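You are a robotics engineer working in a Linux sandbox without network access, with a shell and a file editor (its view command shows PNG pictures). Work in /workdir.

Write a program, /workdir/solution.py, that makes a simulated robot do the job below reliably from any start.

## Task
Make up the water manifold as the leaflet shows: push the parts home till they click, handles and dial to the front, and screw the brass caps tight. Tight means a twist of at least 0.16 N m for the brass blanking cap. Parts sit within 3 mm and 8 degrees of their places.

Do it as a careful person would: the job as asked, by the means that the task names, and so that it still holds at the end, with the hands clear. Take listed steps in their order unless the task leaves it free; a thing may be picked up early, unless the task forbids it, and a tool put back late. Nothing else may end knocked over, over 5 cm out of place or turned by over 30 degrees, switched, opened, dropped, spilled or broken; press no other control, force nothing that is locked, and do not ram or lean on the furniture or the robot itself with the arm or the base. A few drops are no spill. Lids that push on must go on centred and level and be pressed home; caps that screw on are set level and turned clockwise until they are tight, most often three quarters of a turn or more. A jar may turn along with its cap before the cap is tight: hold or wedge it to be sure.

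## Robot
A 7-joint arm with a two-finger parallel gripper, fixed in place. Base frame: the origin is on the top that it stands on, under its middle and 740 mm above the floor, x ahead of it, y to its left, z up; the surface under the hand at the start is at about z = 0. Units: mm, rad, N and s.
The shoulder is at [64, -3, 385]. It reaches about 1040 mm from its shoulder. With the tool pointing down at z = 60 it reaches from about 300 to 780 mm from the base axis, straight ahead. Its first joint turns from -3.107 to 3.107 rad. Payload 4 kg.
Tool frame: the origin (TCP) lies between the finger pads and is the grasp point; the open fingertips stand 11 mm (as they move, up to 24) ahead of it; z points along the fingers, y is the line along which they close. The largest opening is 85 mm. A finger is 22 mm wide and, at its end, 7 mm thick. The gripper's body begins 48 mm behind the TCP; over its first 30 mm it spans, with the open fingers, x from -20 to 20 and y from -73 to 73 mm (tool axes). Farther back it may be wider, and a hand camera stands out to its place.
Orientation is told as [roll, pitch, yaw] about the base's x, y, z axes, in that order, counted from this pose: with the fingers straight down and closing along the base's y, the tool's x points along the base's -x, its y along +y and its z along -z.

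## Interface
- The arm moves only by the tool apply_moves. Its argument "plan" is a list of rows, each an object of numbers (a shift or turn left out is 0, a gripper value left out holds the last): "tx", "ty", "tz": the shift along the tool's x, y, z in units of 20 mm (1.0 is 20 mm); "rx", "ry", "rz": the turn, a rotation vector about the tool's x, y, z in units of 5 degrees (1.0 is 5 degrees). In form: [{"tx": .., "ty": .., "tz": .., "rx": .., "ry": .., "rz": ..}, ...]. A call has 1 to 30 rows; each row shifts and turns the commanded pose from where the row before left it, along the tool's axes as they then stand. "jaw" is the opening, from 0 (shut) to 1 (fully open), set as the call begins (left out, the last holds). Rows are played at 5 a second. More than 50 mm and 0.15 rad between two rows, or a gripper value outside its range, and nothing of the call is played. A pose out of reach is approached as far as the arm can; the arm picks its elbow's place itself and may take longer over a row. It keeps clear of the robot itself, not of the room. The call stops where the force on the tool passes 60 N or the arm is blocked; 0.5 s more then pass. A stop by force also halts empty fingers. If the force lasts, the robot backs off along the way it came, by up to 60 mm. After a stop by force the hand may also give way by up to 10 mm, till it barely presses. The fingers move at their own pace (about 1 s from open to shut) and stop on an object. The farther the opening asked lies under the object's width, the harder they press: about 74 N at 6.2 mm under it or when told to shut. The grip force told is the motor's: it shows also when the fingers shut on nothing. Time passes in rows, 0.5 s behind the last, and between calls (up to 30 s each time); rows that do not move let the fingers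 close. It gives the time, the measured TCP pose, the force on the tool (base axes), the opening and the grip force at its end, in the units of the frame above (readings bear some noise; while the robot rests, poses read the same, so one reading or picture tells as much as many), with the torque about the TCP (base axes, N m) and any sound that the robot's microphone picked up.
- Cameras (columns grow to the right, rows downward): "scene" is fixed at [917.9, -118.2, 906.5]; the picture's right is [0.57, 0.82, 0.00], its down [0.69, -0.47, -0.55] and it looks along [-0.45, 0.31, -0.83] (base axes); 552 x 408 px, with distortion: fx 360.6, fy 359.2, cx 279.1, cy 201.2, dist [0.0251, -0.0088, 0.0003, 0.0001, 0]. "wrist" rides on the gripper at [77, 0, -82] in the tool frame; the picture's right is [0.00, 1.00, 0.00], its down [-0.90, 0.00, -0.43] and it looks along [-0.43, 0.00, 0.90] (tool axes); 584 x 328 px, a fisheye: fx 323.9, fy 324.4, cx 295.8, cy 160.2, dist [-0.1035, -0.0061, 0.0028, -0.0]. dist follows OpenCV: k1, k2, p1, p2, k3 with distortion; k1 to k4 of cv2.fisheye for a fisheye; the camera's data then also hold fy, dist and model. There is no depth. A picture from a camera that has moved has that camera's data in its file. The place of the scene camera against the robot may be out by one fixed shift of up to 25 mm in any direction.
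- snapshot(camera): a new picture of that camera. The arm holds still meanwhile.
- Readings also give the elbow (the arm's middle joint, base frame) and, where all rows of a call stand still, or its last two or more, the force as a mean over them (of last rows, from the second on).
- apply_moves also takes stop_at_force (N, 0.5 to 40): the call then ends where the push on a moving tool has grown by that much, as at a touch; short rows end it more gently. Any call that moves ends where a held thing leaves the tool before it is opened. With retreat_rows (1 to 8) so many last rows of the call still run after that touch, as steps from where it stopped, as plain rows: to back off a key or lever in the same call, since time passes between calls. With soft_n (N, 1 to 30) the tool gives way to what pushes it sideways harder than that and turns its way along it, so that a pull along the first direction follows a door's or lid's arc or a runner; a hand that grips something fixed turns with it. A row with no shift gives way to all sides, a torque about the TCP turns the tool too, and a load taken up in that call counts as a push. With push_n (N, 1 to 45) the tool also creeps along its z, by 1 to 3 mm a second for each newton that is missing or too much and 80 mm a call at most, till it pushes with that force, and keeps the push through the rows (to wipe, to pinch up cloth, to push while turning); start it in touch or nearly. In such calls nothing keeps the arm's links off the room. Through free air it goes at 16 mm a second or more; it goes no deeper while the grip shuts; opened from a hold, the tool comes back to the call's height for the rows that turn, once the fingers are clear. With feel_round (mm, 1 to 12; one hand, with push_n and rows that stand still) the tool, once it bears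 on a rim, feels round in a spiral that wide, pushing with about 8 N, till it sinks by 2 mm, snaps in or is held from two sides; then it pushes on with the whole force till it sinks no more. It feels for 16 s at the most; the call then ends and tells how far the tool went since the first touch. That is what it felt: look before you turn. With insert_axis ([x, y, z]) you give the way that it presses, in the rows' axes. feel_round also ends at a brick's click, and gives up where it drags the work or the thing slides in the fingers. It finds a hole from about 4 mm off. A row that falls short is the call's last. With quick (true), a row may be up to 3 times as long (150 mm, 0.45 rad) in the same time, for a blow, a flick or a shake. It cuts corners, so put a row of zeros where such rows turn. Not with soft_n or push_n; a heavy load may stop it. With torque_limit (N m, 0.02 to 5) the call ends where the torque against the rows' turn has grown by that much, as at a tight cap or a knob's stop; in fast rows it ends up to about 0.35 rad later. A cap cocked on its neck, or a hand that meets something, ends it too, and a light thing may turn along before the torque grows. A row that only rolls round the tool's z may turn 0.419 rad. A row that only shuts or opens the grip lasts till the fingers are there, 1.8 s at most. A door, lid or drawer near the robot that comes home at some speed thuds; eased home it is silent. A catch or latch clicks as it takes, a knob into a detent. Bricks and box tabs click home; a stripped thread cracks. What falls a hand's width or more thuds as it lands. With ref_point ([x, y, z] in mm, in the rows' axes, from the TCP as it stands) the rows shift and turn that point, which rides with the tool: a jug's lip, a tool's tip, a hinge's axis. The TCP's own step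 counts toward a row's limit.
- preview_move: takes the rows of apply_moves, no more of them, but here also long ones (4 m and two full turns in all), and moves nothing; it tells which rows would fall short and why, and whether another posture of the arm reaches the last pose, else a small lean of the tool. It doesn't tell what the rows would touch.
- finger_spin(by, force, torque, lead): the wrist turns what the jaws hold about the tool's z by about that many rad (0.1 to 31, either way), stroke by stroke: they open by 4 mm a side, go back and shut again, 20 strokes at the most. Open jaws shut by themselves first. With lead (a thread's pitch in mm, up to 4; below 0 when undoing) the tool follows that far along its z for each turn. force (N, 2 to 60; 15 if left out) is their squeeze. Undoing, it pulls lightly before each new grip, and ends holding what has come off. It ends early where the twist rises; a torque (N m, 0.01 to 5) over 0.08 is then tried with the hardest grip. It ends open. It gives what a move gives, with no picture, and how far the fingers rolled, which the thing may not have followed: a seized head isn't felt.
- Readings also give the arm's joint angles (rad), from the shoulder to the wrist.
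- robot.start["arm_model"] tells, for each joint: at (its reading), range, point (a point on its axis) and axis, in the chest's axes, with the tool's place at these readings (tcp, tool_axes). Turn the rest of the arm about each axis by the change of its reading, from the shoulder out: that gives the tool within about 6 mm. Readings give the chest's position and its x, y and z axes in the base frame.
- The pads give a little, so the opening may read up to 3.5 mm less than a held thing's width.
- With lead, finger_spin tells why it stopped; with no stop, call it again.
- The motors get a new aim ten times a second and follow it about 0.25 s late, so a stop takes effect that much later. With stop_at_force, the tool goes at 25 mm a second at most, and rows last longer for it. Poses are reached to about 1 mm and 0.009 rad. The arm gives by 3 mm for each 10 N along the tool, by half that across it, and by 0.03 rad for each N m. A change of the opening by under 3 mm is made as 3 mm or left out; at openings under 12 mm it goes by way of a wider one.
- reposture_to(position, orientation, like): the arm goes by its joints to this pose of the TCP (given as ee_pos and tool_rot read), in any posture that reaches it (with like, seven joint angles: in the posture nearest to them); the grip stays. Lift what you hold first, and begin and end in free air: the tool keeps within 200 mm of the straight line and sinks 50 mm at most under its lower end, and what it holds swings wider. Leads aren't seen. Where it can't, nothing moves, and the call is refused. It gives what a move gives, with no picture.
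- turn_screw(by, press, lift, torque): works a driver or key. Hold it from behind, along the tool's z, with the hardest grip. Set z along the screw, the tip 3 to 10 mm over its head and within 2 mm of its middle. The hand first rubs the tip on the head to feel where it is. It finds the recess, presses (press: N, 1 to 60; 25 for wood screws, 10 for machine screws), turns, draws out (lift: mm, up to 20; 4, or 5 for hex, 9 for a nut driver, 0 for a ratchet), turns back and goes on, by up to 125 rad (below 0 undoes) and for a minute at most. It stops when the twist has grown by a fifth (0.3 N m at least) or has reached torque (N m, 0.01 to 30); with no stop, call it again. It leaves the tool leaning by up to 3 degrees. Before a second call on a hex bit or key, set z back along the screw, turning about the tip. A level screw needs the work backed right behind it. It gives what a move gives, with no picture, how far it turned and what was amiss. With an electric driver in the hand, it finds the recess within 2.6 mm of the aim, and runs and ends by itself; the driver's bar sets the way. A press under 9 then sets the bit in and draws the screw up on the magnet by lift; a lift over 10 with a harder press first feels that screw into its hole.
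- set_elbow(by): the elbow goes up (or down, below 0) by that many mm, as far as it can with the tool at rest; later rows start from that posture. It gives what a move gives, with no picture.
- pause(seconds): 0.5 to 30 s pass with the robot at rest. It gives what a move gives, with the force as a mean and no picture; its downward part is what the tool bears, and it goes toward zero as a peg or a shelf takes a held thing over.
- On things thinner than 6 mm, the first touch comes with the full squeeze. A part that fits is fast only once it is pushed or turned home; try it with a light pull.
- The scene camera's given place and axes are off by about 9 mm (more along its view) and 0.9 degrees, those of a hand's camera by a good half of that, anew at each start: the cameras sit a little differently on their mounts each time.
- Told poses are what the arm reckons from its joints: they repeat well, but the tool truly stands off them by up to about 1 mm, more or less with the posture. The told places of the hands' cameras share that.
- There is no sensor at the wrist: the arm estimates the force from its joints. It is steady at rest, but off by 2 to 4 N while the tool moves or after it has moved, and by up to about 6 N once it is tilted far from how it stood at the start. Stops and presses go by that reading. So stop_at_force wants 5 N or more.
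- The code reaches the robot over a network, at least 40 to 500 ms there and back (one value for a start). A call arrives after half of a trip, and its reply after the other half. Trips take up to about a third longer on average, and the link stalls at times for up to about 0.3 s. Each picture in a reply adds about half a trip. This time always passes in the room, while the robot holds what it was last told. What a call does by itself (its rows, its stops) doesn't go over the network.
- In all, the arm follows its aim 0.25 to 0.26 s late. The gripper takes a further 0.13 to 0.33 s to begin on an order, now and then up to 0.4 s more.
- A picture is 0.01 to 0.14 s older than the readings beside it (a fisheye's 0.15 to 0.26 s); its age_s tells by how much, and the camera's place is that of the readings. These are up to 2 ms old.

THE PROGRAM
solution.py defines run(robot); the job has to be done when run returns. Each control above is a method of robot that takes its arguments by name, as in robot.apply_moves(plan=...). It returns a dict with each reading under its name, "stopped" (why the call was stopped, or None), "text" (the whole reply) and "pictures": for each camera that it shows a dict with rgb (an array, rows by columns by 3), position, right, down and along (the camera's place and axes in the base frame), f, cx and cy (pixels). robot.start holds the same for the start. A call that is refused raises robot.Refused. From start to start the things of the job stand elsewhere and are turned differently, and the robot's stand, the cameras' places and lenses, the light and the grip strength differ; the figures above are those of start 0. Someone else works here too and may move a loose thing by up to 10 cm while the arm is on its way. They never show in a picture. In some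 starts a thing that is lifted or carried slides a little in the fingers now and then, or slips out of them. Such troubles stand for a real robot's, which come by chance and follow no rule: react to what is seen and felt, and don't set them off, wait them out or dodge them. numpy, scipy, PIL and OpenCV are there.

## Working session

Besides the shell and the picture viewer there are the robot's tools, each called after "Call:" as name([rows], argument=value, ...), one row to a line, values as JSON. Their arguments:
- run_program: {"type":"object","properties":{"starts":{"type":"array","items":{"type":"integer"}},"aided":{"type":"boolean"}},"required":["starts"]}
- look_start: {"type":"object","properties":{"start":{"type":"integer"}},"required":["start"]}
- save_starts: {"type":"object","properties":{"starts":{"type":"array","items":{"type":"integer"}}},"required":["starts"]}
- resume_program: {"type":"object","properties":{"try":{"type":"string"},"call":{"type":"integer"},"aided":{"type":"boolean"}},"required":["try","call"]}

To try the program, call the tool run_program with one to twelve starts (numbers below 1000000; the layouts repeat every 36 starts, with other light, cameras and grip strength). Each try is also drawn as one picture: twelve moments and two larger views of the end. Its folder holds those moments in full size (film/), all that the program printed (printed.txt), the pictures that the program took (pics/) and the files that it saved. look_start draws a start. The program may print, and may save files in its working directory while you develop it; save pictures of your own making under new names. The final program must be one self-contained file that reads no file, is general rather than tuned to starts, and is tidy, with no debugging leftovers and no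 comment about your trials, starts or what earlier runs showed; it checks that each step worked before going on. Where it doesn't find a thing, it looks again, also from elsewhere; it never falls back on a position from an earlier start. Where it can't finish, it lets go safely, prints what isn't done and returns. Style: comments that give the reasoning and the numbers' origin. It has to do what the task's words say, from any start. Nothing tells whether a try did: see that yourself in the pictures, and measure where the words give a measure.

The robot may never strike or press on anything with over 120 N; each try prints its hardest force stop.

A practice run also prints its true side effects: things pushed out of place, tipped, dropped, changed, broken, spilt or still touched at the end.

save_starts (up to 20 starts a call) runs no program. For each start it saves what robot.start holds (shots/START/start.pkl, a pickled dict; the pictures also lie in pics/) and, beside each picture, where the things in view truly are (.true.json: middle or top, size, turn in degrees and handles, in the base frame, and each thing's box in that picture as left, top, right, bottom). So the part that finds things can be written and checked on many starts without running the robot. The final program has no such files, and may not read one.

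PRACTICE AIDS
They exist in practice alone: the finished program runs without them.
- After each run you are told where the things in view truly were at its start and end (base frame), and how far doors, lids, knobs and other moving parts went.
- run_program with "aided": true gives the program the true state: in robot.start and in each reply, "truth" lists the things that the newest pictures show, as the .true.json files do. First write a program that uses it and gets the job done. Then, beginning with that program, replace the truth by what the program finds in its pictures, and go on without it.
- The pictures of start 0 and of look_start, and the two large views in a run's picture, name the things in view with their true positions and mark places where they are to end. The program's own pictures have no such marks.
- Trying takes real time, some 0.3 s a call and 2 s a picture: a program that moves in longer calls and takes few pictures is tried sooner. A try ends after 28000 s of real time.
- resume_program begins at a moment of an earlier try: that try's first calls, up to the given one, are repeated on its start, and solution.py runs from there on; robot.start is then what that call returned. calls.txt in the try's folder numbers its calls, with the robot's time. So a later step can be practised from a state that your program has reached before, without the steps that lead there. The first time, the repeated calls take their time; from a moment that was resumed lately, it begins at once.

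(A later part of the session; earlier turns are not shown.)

View /workdir/v/a.png

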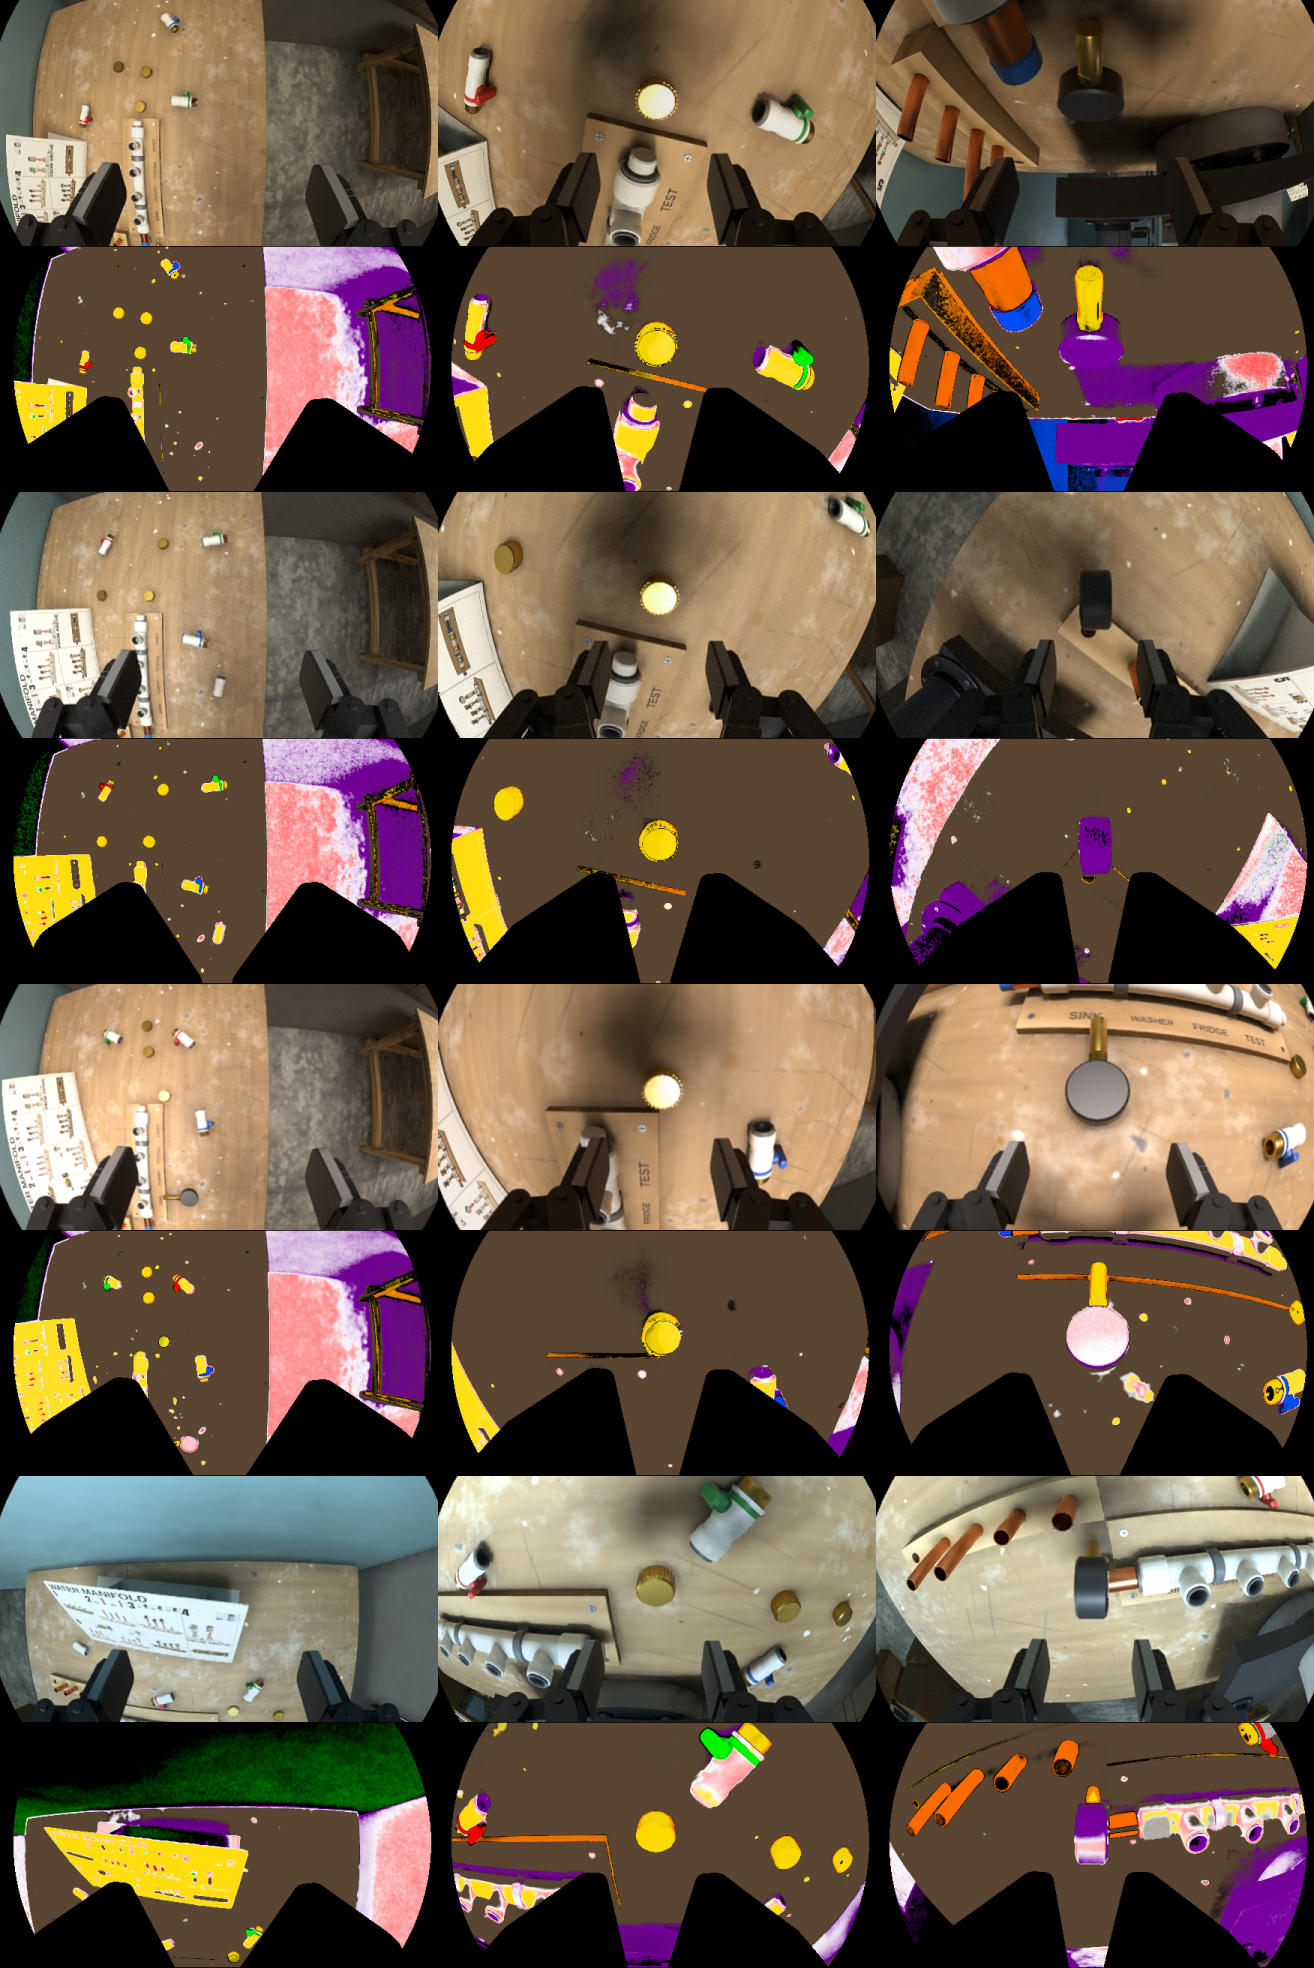

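```bash
cd /workdir && ls && wc -l src/* && cat src/s1_model.py
```

```text
base1.py
build.sh
cam0.py
dev.py
kin0.py
lib0.py
m0.npy
pics
runs
sheet.py
shots
solution.py
src
start0
t1.py
t10.py
t11.py
t12.py
t13.py
t14.py
t15.py
t16.py
t17.py
t2.py
t3.py
t4.py
t5.py
t6.py
t7.py
t8.py
t9.py
tab.py
truth
v
vis0.py
   52 src/d_gather.py
   31 src/d_proxy.py
   32 src/d_truth.py
  328 src/s1_model.py
  311 src/s2_arm.py
  271 src/s3_vis.py
  179 src/s4_plan.py
 1204 total
"""Makes up the water manifold: pipes, valves, coupler, caps and gauge, in the leaflet's order.

Everything is found in the wrist camera's pictures, by matching small solid models of the
things.  The same models keep the hand clear of the things and say where a part may be held.
Lengths are in mm, forces in N, angles in rad; a pose is a 4 x 4 matrix in the base frame.
"""
import functools
import itertools

import cv2
import numpy as np
from scipy.optimize import least_squares
from scipy.spatial.transform import Rotation

X, Y, Z = np.eye(3)
DEG = np.pi / 180


class Trouble(Exception):
    """A step did not go as planned.  It may be tried again after a new look."""


class NoWay(Trouble):
    """The arm has no free way to a pose; nothing has moved."""


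# ---------------------------------------------------------------------------- poses

def unit(v):
    return v / np.linalg.norm(v, axis=-1, keepdims=True)


def wrap(angle):
    return (angle + np.pi) % (2 * np.pi) - np.pi


def shift(v):
    pose = np.eye(4)
    pose[:3, 3] = v
    return pose


def turn(rotation_vector):
    pose = np.eye(4)
    pose[:3, :3] = cv2.Rodrigues(np.array(rotation_vector, float))[0]
    return pose


def frame(origin, z, x):
    """The pose with this z axis whose x axis lies as near to x as it can."""
    z = unit(np.array(z, float))
    x = unit(x - z * (z @ x))
    pose = shift(origin)
    pose[:3, :3] = np.c_[x, np.cross(z, x), z]
    return pose


def on_bench(x, y, yaw):
    return shift([x, y, 0]) @ turn(Z * yaw)


def yaw_of(pose):
    return np.arctan2(pose[1, 0], pose[0, 0])


def carry(pose, points):
    """Points (n x 3) given in the frame of a pose, or of a stack of poses, in the frame outside."""
    return points @ np.swapaxes(pose[..., :3, :3], -1, -2) + pose[..., None, :3, 3]


def difference(a, b):
    """Shift and rotation vector from pose a to pose b, in the axes of a."""
    step = np.linalg.inv(a) @ b
    return step[:3, 3], Rotation.from_matrix(step[:3, :3]).as_rotvec()


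def straight(a, b, step, angle=0.13):
    """Poses on the straight way from a to b (a left out), at most step and angle apart."""
    move, spin = difference(a, b)
    n = int(max(1, np.ceil(np.linalg.norm(move) / step), np.ceil(np.linalg.norm(spin) / angle)))
    return [a @ shift(move * i / n) @ turn(spin * i / n) for i in range(1, n + 1)]


def spaced(low, high, step):
    return np.linspace(low, high, int(np.ceil((high - low) / step)) + 1)


def lattice(*axes):
    return np.stack(np.meshgrid(*axes, indexing="ij"), -1).reshape(-1, len(axes))


# ---------------------------------------------------------------------------- solids

class Solid:
    """A box, or a cylinder about its z axis, with its half sizes and its colour class."""

    def __init__(self, pose, half, colour=None, is_round=False):
        self.pose, self.half = pose, np.array(half, float)
        self.colour, self.is_round = colour, is_round

    def distance(self, points):
        """Signed distance of points from the surface, negative inside."""
        p = np.abs((points - self.pose[:3, 3]) @ self.pose[:3, :3])
        if self.is_round:
            over = [np.hypot(p[..., 0], p[..., 1]) - self.half[0], p[..., 2] - self.half[2]]
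        else:
            over = [p[..., i] - self.half[i] for i in range(3)]
        return np.sqrt(sum(np.maximum(o, 0) ** 2 for o in over)) + np.minimum(np.maximum.reduce(over), 0)

    def entry(self, eye, rays, grow=0):
        """How far along each ray from the eye the solid begins; inf where the ray misses it."""
        eye, rays = (eye - self.pose[:3, 3]) @ self.pose[:3, :3], rays @ self.pose[:3, :3] + 1e-9
        half = self.half + grow
        one, other = (-half - eye) / rays, (half - eye) / rays
        near, far = np.minimum(one, other).max(-1), np.maximum(one, other).min(-1)
        if self.is_round:
            flat = rays[:, 0] ** 2 + rays[:, 1] ** 2
            middle = -(rays[:, :2] @ eye[:2]) / flat
            chord = np.sqrt(np.maximum(middle ** 2 + (half[0] ** 2 - eye[:2] @ eye[:2]) / flat, 0))
            near, far = np.maximum(near, middle - chord), np.minimum(far, middle + chord)
        return np.where((near < far) & (near > 0), near, np.inf)

    def skin(self, step):
        """Points on the surface, about step apart."""
        x, y, z = (spaced(-h, h, step) for h in self.half)
        if self.is_round:
            around = spaced(0, 2 * np.pi, min(step / self.half[0], 0.8))[1:]
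            r, a, h = lattice(spaced(0, self.half[0], step), around, z).T
            points = np.c_[r * np.cos(a), r * np.sin(a), h]
        else:
            points = lattice(x, y, z)
        points = carry(self.pose, np.unique(points.round(3), axis=0))
        return points[self.distance(points) > -0.01]

    def outline(self, eye, step):
        """Points on the edges that may show from the eye, and the edges' directions there."""
        lines = []
        if self.is_round:
            r, h = self.half[0], self.half[2]
            around = spaced(0, 2 * np.pi, min(step / r, 0.4))[1:]
            ring = np.c_[np.cos(around), np.sin(around), 0 * around]
            lines += [(r * ring + Z * end, np.cross(Z, ring)) for end in (-h, h)]
            eye = (eye - self.pose[:3, 3]) @ self.pose[:3, :3]
            if np.hypot(*eye[:2]) > r:
                for side in (-1, 1):
                    a = np.arctan2(eye[1], eye[0]) + side * np.arccos(r / np.hypot(*eye[:2]))
                    lines.append((lattice([r * np.cos(a)], [r * np.sin(a)], spaced(-h, h, step)), Z))
        else:
            for along in range(3):
                axes = [spaced(-h, h, step) if i == along else (-h, h) for i, h in enumerate(self.half)]
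                lines.append((lattice(*axes), np.eye(3)[along]))
        points = np.concatenate([p for p, _ in lines])
        tangents = np.concatenate([np.broadcast_to(t, p.shape) for p, t in lines])
        return carry(self.pose, points), tangents @ self.pose[:3, :3].T


def box(low, high, colour=None):
    low, high = np.array(low, float), np.array(high, float)
    return Solid(shift((low + high) / 2), (high - low) / 2, colour)


def rod(start, end, radius, colour=None, axis=Z, at=(0, 0, 0)):
    """A cylinder that runs from start to end along a main axis through the point at."""
    pose = frame(np.array(at) + axis * (start + end) / 2, axis, np.roll(axis, 1))
    return Solid(pose, (radius, radius, (end - start) / 2), colour, True)


class Thing:
    """Solids that move together.  The pose is None while it is not known."""

    def __init__(self, name, solids, pose=None):
        self.name, self.solids, self.pose = name, solids, pose
        corners = np.concatenate([carry(s.pose, lattice(*zip(-s.half, s.half))) for s in solids])
        self.bounds = box(corners.min(0), corners.max(0))

    def distance(self, points):
        """Signed distance of points that are given in the thing's own frame."""
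        return np.minimum.reduce([s.distance(points) for s in self.solids])

    def gap(self, points, limit):
        """Distance of base frame points from the thing, told up to limit."""
        local = (points - self.pose[:3, 3]) @ self.pose[:3, :3]
        near = (np.abs(local - self.bounds.pose[:3, 3]) < self.bounds.half + limit).all(-1)
        gaps = np.full(near.shape, float(limit))
        if near.any():
            gaps[near] = np.minimum(self.distance(local[near]), limit)
        return gaps

    def entry(self, eye, rays, grow=0):
        """How far along each ray from the eye, both in the base frame, the thing begins."""
        eye, rays = (eye - self.pose[:3, 3]) @ self.pose[:3, :3], rays @ self.pose[:3, :3]
        depth = np.full(len(rays), np.inf)
        inside = self.bounds.distance(eye) < 2 * grow + 1
        near = np.isfinite(self.bounds.entry(eye, rays, grow)) | inside
        if near.any():
            depth[near] = np.minimum.reduce([s.entry(eye, rays[near], grow) for s in self.solids])
        return depth

    @property
    def middle(self):
        return (self.pose @ self.bounds.pose)[:3, 3]


def gaps(things, points, limit):
    return np.minimum.reduce([np.full(points.shape[:-1], float(limit))] + [t.gap(points, limit) for t in things])


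def in_sight(points, eye, things, slack=1):
    """Which of the points no thing hides from the eye."""
    rays, free = unit(points - eye), np.ones(len(points), bool)
    for thing in things:
        free &= thing.entry(eye, rays) > np.linalg.norm(points - eye, axis=1) - slack
    return free


# ---------------------------------------------------------------------------- the kit
# All sizes are the things' own, measured in close pictures.  A part's frame has its origin in
# the middle of the end that goes on first, z along its axis and x towards its handle or dial.

def standing(height=0):
    return shift(Z * height)


def upside_down(length):
    return shift(Z * length) @ turn(X * np.pi)


def lying(length, height, roll=0):
    """The part's axis lies along x at this height; at roll 0 its front looks along y."""
    return frame([-length / 2, 0, height], X, np.array([0, np.cos(roll), np.sin(roll)]))


class Part(Thing):
    """A loose part.  rests names the ways in which it can rest on the bench.

    lying_hold is (place along the axis, width there, how far the middle of that width lies to
    the front); top_hold is (width, how far the fingertips reach down from the upper end).
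    """

    def __init__(self, kind, name, solids, length, rests, lying_hold, top_hold):
        super().__init__(name, solids)
        self.kind, self.length, self.rests = kind, length, rests
        self.lying_hold, self.top_hold = lying_hold, top_hold
        self.has_front = kind in ("valve", "gauge")
        self.reversible = kind in ("pipe", "coupler")
        self.handy = ("lying", "rolled over", "standing") if kind == "cap" else ("lying", "rolled over")
        self.skin = np.concatenate([s.skin(7) for s in solids])
        self.rest = None
        self.fitted = False


def pipe(name, length):
    # In the rack its foot stands 6 above the bench.
    rests = {"racked": standing(6), "lying": lying(length, 7.5)}
    return Part("pipe", name, [rod(0, length, 7.5, "copper")], length, rests, (length - 20, 15, 0), (15, 24))


def valve(colour):
    solids = [rod(0, 2.5, 11, "dark"), rod(2.5, 19, 13.5, "white"), rod(19, 48, 12.7, "white"),
              rod(48, 53.5, 13, colour), rod(53.5, 57.5, 14.2, "white"), rod(57.5, 68, 12, "brass"),
              rod(12, 19, 7.3, colour, X, (0, 0, 40.5)), box((19, -18, 35), (26.5, 8, 46), colour)]
    # It rolls until the long or the short end of its lever meets the bench.
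    rests = {"lying": lying(68, 13.8, 9 * DEG), "rolled over": lying(68, 13.8, 192 * DEG),
             "standing": standing(), "upside down": upside_down(68)}
    return Part("valve", colour + " valve", solids, 68, rests, (40.5, 41, 6.5), (24, 9.5))


def coupler():
    solids = [rod(0, 2.5, 11, "dark"), rod(2.5, 19, 13.5, "white"), rod(19, 37, 12.5, "white"),
              rod(37, 53.5, 13.5, "white"), rod(53.5, 56, 11, "dark")]
    rests = {"lying": lying(56, 13.5), "standing": standing()}
    return Part("coupler", "coupler", solids, 56, rests, (28, 26, 0), (27, 20))


def cap():
    rests = {"standing": standing(), "upside down": upside_down(18), "lying": lying(18, 16)}
    return Part("cap", "cap", [rod(0, 18, 16, "brass")], 18, rests, (11, 32, 0), (32, 12.5))


def gauge():
    solids = [rod(0, 36, 7.5, "brass"), rod(36, 47, 9, "brass"), rod(-12, 11.5, 25, "dark", X, (0, 0, 71)),
              rod(11.5, 12, 22, "white", X, (0, 0, 71))]
    rests = {"lying": lying(96, 12, -90 * DEG), "rolled over": lying(96, 12, 90 * DEG), "standing": standing()}
    return Part("gauge", "gauge", solids, 96, rests, (71, 50, 0), (24, 36))


# The manifold's frame has its origin on the bench under the middle of the board; x runs from
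# the blue inlet to the far end, and y away from the labels, so that -y is the front.
PORTS = (-99, -33, 33, 99)
PORT_FLOOR, PORT_MOUTH = 49, 72
SOCKET_DEPTH = 26           # of the valves and the coupler


def port(x):
    return [rod(31, PORT_MOUTH - 2.5, 13.5, "white", at=(x, 0, 0)),
            rod(PORT_MOUTH - 2.5, PORT_MOUTH, 11, "dark", at=(x, 0, 0)),
            rod(PORT_MOUTH - 0.1, PORT_MOUTH, 8, "dark", at=(x, 0, 0))]


def manifold():
    runs = [(-195, -180, 12, "blue"), (-180, -155, 11, "copper"), (-152, -125, 18, "white"),
            (-125, 120, 15, "white"), (120, 150, 18, "white"), (150, 168, 12, "white"),
            (-73, -59, 17.5, "dark"), (59, 73, 17.5, "dark")]
    solids = [rod(*run, X, (0, 0, 31)) for run in runs] + [s for x in PORTS for s in port(x)]
    return Thing("manifold", solids + [box((-170, -55, 0), (170, 55, 12))])


def leaflet():
    """An A3 card that leans back on a folded leg; the origin lies under its middle."""
    solids = []
    for foot, colour in ((np.array([0, -96, 0]), "white"), (np.array([0, 96, 0]), None)):
        ridge = np.array([0, 38, 265])
        solids.append(Solid(frame((foot + ridge) / 2, ridge - foot, X),
                            (210, 1, np.linalg.norm(ridge - foot) / 2), colour))
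    return Thing("leaflet", solids)


def stand():
    """The robot's own pedestal, plate, first link and pole."""
    solids = [rod(0, 72, 102, at=(10, 0, 0)), box((-105, -127, 72), (118, 220, 98)),
              rod(98, 440, 55, at=(60, 0, 0)), rod(98, 112, 47, at=(-58, 175, 0)),
              rod(98, 1400, 32, at=(-58, 175, 0))]
    return Thing("stand", solids, np.eye(4))


def walls():
    """Room that is kept free at the back and at the far end of the bench, in the manifold's frame."""
    return Thing("walls", [box((-1500, 455, -100), (1500, 900, 1800)), box((690, -1500, -100), (1100, 900, 1800))])
```

```bash
cd /workdir && cat src/s2_arm.py
```

```text
# ---------------------------------------------------------------------------- the arm

OPEN = 85
SHOULDER = np.array([60., 0, 385])      # where the first two joints' axes cross
WRIST = 309                             # from the TCP back to the wrist's middle joint
DOWN = np.diag([1., -1, -1, 1])         # fingers down, camera outwards: the last joint's middle
SPRING = 0.38                           # mm that the arm gives for each N of downward push


def fingertip(width):
    """How far the fingertips stand ahead of the TCP: the fingers swing on 57 mm links."""
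    return 24.3 - 57.15 * (1 - np.cos(np.arcsin((width / 2 - 5.5) / 57.15)))


def hand_body():
    """Palm, body, camera and the arm's last links, in the tool frame."""
    return Thing("hand", [box((-20, -45, -88), (20, 45, -47)), rod(-140, -80, 38), rod(-355, -140, 45),
                          box((-52, -25, -116), (0, 25, -80)), box((30, -15, -111), (96, 15, -79)),
                          box((0, -48, -161), (78, 48, -136))], np.eye(4))


BODY_POINTS = np.concatenate([s.skin(14 if s.half[2] < 50 else 25) for s in hand_body().solids])
BODY_POINTS = BODY_POINTS[hand_body().distance(BODY_POINTS) > -0.1]


@functools.lru_cache(maxsize=64)
def hand_points(width):
    """Points on the hand's surface at this opening, in the tool frame."""
    tip, half = fingertip(width), width / 2
    knots = [-90, -68, tip - 44, tip - 30, tip - 17, tip]
    knuckle = 60 + 0.14 * width
    points = []
    for z in spaced(-90, tip, 6):
        outer = np.interp(z, knots, [knuckle, knuckle, half + 29, half + 15, half + 9, half + 7])
        inner = np.interp(z, knots, [30, 30, half + 3, half, half, half])
        side = np.interp(z, knots, [20, 20, 19, 12, 11, 11])
        section = np.r_[lattice([-side, side], spaced(inner, outer - 8, 10), [z]),
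                        lattice([-min(side, 14), 0, min(side, 14)], [outer], [z])]
        points += [section, section * [1, -1, 1]]
    return np.concatenate(points + [BODY_POINTS])


def tool_pose(reading):
    pose = shift(reading["ee_pos"])
    pose[:3, :3] = Rotation.from_euler("xyz", reading["tool_rot"]).as_matrix() @ np.diag([-1., 1, -1])
    return pose


def lean_of(tool):
    return np.arccos(np.clip(-tool[2, 2], -1, 1))


def to_polar(pose):
    """A tool pose as the arm feels it: bearing, reach and height of the wrist, lean (2), spin."""
    wrist = pose[:3, 3] - WRIST * pose[:3, 2] - SHOULDER
    bearing = np.arctan2(wrist[1], wrist[0])
    local = turn(-Z * bearing) @ pose
    lean = np.cross(-Z, local[:3, 2])
    lean *= np.arccos(np.clip(-local[2, 2], -1, 1)) / max(np.linalg.norm(lean), 1e-9)
    spin = yaw_of(DOWN @ turn(-lean) @ local)
    return np.array([bearing, np.hypot(*wrist[:2]), wrist[2], lean[0], lean[1], spin])


def from_polar(bearing, reach, height, lean_x, lean_y, spin):
    return (shift(SHOULDER) @ turn(Z * bearing) @ shift([reach, 0, height]) @ turn([lean_x, lean_y, 0])
            @ DOWN @ turn(Z * spin) @ shift(Z * WRIST))


def strain(pose):
    """How awkward a pose is for the arm with its elbow up: 0 is easy, inf is out of reach."""
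    bearing, reach, height, _, _, spin = to_polar(pose)
    upper, lower, span = 421, 314, np.hypot(reach, height)
    # The elbow's range leaves the wrist 243 to 735 from the shoulder; beyond 1.75 rad to the
    # left the upper arm comes near the pole.
    if not 255 < span < 722 or reach < 150 or not -2.4 < bearing < 1.75:
        return np.inf
    slope = np.arctan2(height, reach) - np.arccos((lower ** 2 + span ** 2 - upper ** 2) / (2 * lower * span))
    forearm = np.array([np.cos(slope) * np.cos(bearing), np.cos(slope) * np.sin(bearing), np.sin(slope)])
    bend = np.arccos(np.clip(forearm @ pose[:3, 2], -1, 1))
    if bend > 1.95:
        return np.inf
    return (max(0, 290 - span) / 35 + max(0, span - 680) / 40 + max(0, bend - 1.6) * 3
            + max(0, 0.35 - bend) * 3 + max(0, abs(spin) - 2) * 1.5 + max(0, bearing - 1.4) * 3)


class Joints:
    """The arm's kinematics, from the model that the robot gives at the start."""

    def __init__(self, start):
        model = start["arm_model"]
        chest = shift(start["chest position"])
        chest[:3, :3] = np.array(start["chest axes"]).T
        self.zero, self.range = np.array(model["at"]), np.array(model["range"])
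        self.points = carry(chest, np.array(model["point"]))
        self.axes = unit(np.array(model["axis"]) @ chest[:3, :3].T)
        axes = np.array(model["tool_axes"])
        self.tool = chest @ frame(model["tcp"], axes[2], axes[0])

    def forward(self, angles):
        """The tool's pose, and a point on each joint's axis with the axes' directions."""
        moved, points, axes = np.eye(4), [], []
        for point, axis, angle in zip(self.points, self.axes, angles - self.zero):
            points.append(moved[:3, :3] @ point + moved[:3, 3])
            axes.append(moved[:3, :3] @ axis)
            step = turn(axis * angle)
            step[:3, 3] = point - step[:3, :3] @ point
            moved = moved @ step
        return moved @ self.tool, np.array(points), np.array(axes)

    def track(self, angles, path, elbow_up):
        """Joint angles and joint places along a path, as far as the arm can follow it.

        Like the arm's controller this takes the least joint motion; with elbow_up it also
        counts on the elbow being raised on the way.
        """
        states = []
        for goal in path:
            for attempt in range(8):
                pose, points, axes = self.forward(angles)
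                spin = cv2.Rodrigues(goal[:3, :3] @ pose[:3, :3].T)[0][:, 0]
                error = np.r_[(goal[:3, 3] - pose[:3, 3]) / 300, spin]
                if attempt > 0 and np.linalg.norm(error) < 0.004:
                    break
                jacobian = np.c_[np.cross(axes, pose[:3, 3] - points) / 300, axes].T
                wish = np.zeros(7)
                if elbow_up and attempt == 0:
                    wish[2] = np.clip(-0.5 * angles[2], -0.2, 0.2)
                    wish[[4, 6]] = np.clip(angles[[4, 6]], -2.6, 2.6) - angles[[4, 6]]
                step = wish + jacobian.T @ np.linalg.solve(jacobian @ jacobian.T + 5e-4 * np.eye(6),
                                                           error - jacobian @ wish)
                angles = np.clip(angles + step, self.range[:, 0] + 0.06, self.range[:, 1] - 0.06)
            else:
                break
            states.append((angles, points))
        return states


def elbow_offset(points):
    """How far the elbow has swung out of the upright plane through shoulder and wrist."""
    return abs((points[3] - SHOULDER) @ unit(np.cross(Z, points[5] - SHOULDER)))


def link_points(points):
    """Points along the upper arm and the forearm, which are about 50 mm in radius."""
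    return np.r_[np.linspace(points[2], points[3], 6), np.linspace(points[3], points[5], 9)]


class Arm:
    """Moves the tool clear of the known things, and keeps count of the commanded pose."""

    def __init__(self, robot, obstacles):
        self.robot, self.obstacles = robot, obstacles
        self.joints = Joints(robot.start)
        self.reading = robot.start
        self.pose = tool_pose(self.reading)
        self.opening = OPEN
        self.load = None            # points of a held part, in the tool frame
        self.sounds = []

    @property
    def measured(self):
        return tool_pose(self.reading)

    @property
    def angles(self):
        return np.array(self.reading["joint angles"])

    @property
    def force(self):
        return np.array(self.reading["ft_force"])

    @property
    def width(self):
        return self.reading["gripper_width"]

    def call(self, control, **arguments):
        try:
            self.reading = getattr(self.robot, control)(**arguments)
        except self.robot.Refused as refusal:
            raise Trouble(f"{control} was refused: {refusal}")
        if self.reading.get("heard"):
            self.sounds.append(str(self.reading["heard"]))
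        return self.reading["stopped"]

    def heard(self, sound):
        return any(sound in s for s in self.sounds)

    def play(self, path, **options):
        """Plays up to 30 poses as rows.  Returns why the call stopped early, or None."""
        rows = []
        for a, b in zip([self.pose] + path, path):
            move, spin = difference(a, b)
            values = np.r_[move / 20, spin / (5 * DEG)]
            rows.append(dict(zip(("tx", "ty", "tz", "rx", "ry", "rz"), values.tolist())))
        stopped = self.call("apply_moves", plan=rows, **options)
        self.pose = path[-1]
        if not stopped and "out of reach" in self.reading["text"]:
            stopped = "out of reach"
        if stopped:
            self.pose = self.measured
        return stopped

    def move(self, goal, step=30):
        """A short straight move that is expected to meet nothing."""
        self.follow(straight(self.pose, goal, step))

    def feel(self, goal, force, step=5):
        """A slow straight move that ends at a touch.  Tells whether there was one."""
        path = straight(self.pose, goal, step)
        for first in range(0, len(path), 30):
            stopped = self.play(path[first:first + 30], stop_at_force=force)
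            if stopped and "as much as was asked" not in stopped:
                raise Trouble(stopped)
            if stopped:
                return True
        return False

    def grip(self, opening):
        if abs(opening - self.opening) > 0.5:
            self.opening = opening
            self.play([self.pose], jaw=min(opening / OPEN, 1))

    def raise_elbow(self):
        self.call("set_elbow", by=400)

    def follow(self, path):
        """Plays a path, and raises the elbow whenever the turning of the tool has swung it out."""
        while path:
            offset = elbow_offset(self.joints.forward(self.angles)[1])
            states = self.joints.track(self.angles, path[:30], elbow_up=False)
            good = len(list(itertools.takewhile(lambda s: elbow_offset(s[1]) < max(140, offset + 50), states)))
            count = max(good, 4)
            stopped = self.play(path[:count])
            if stopped:
                raise Trouble(stopped)
            path = path[count:]
            if path and good < 30:
                self.raise_elbow()
        move, spin = difference(self.pose, self.measured)
        if np.linalg.norm(move) > 6 or np.linalg.norm(spin) > 0.05:
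            self.pose = self.measured
            raise Trouble("the tool fell short of its pose")

    def clearance(self, poses, opening, load=None, ignore=(), limit=30):
        """For each tool pose the least gap between the things and the hand with its load."""
        points = hand_points(opening) if load is None else np.r_[hand_points(opening), load]
        things = [t for t in self.obstacles() if t not in ignore]
        return gaps(things, carry(np.array(poses), points), limit).min(-1)

    @staticmethod
    def hop(poses, points, things, margin=18):
        """Lifts a row of poses into the lowest arch on which the points pass over the things, or gives None."""
        points = carry(np.array(poses), points)
        lifts = np.maximum(0, margin - points[..., 2].min(-1))
        for _ in range(24):
            raised = points + lifts[:, None, None] * Z
            blocked = gaps(things, raised, margin).min(-1) < margin
            if not blocked.any():
                return [shift(Z * lift) @ pose for lift, pose in zip(lifts, poses)]
            # The neighbours of a blocked pose rise too, since the hand sweeps what lies between.
            lifts += 18 * (np.convolve(blocked, [1, 1, 1])[1:-1] > 0)
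            lifts = np.minimum(np.maximum.accumulate(lifts), np.maximum.accumulate(lifts[::-1])[::-1])
        return None

    def plan(self, start, angles, goal, opening, load=None, ignore=()):
        """A free path that swings round the robot's axis, with the joint angles at its end."""
        points = hand_points(opening) if load is None else np.r_[hand_points(opening), load]
        things = [t for t in self.obstacles() if t not in ignore]
        a, b = to_polar(start), to_polar(goal)
        # Spin and last joint turn against each other; that tells which turn the spin is in.
        a[5] += 2 * np.pi * np.round((-angles[6] - angles[4] * np.cos(angles[5]) - a[5]) / (2 * np.pi))
        spins = [s for s in b[5] + 2 * np.pi * np.arange(-1, 2) if abs(s) < 3.9]
        reason = "the spin is out of range"
        for b[5] in sorted(spins, key=lambda s: abs(s) + 0.3 * abs(s - a[5])):
            change = np.abs(b - a)
            length = change[0] * max(a[1], b[1]) + np.hypot(*change[1:3]) + 150 * np.hypot(*change[3:5])
            count = int(max(length / 42, (np.linalg.norm(change[3:]) + change[0]) / 0.16)) + 2
            arch = self.hop([from_polar(*p) for p in np.linspace(a, b, count)], points, things)
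            if arch is None:
                reason = "something stands in the hand's way"
                continue
            path = []
            corners = [start] + arch + [goal]
            for before, after in zip(corners, corners[1:]):
                if not np.allclose(before, after, atol=1e-4):
                    path += straight(before, after, 48, 0.145)
                    # The arm lags by more than a row: let it catch up at the arch's two corners.
                    if after is arch[0] or (after is arch[-1] and after[2, 3] > goal[2, 3] + 1):
                        path += [after]
            states = self.joints.track(angles, path or [goal], elbow_up=True)
            if len(states) < max(len(path), 1):
                reason = "the way is out of reach"
                self.dbg = (path, states)
                continue
            links = np.array([link_points(places) for _, places in states])
            if gaps([t for t in things if t.name != "stand"], links, 70).min() >= 70:
                return path, states[-1][0]
            reason = "something stands in the arm's way"
        raise NoWay(reason)

    def go(self, goal, opening=None):
        """Travels to a pose over whatever stands between.  An empty hand takes the opening on the way."""
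        if elbow_offset(self.joints.forward(self.angles)[1]) > 125:
            self.raise_elbow()
        width = self.width if opening is None else max(opening, self.width)
        path, _ = self.plan(self.pose, self.angles, goal, width, self.load)
        if opening is not None:
            self.grip(opening)
        self.follow(path)
```

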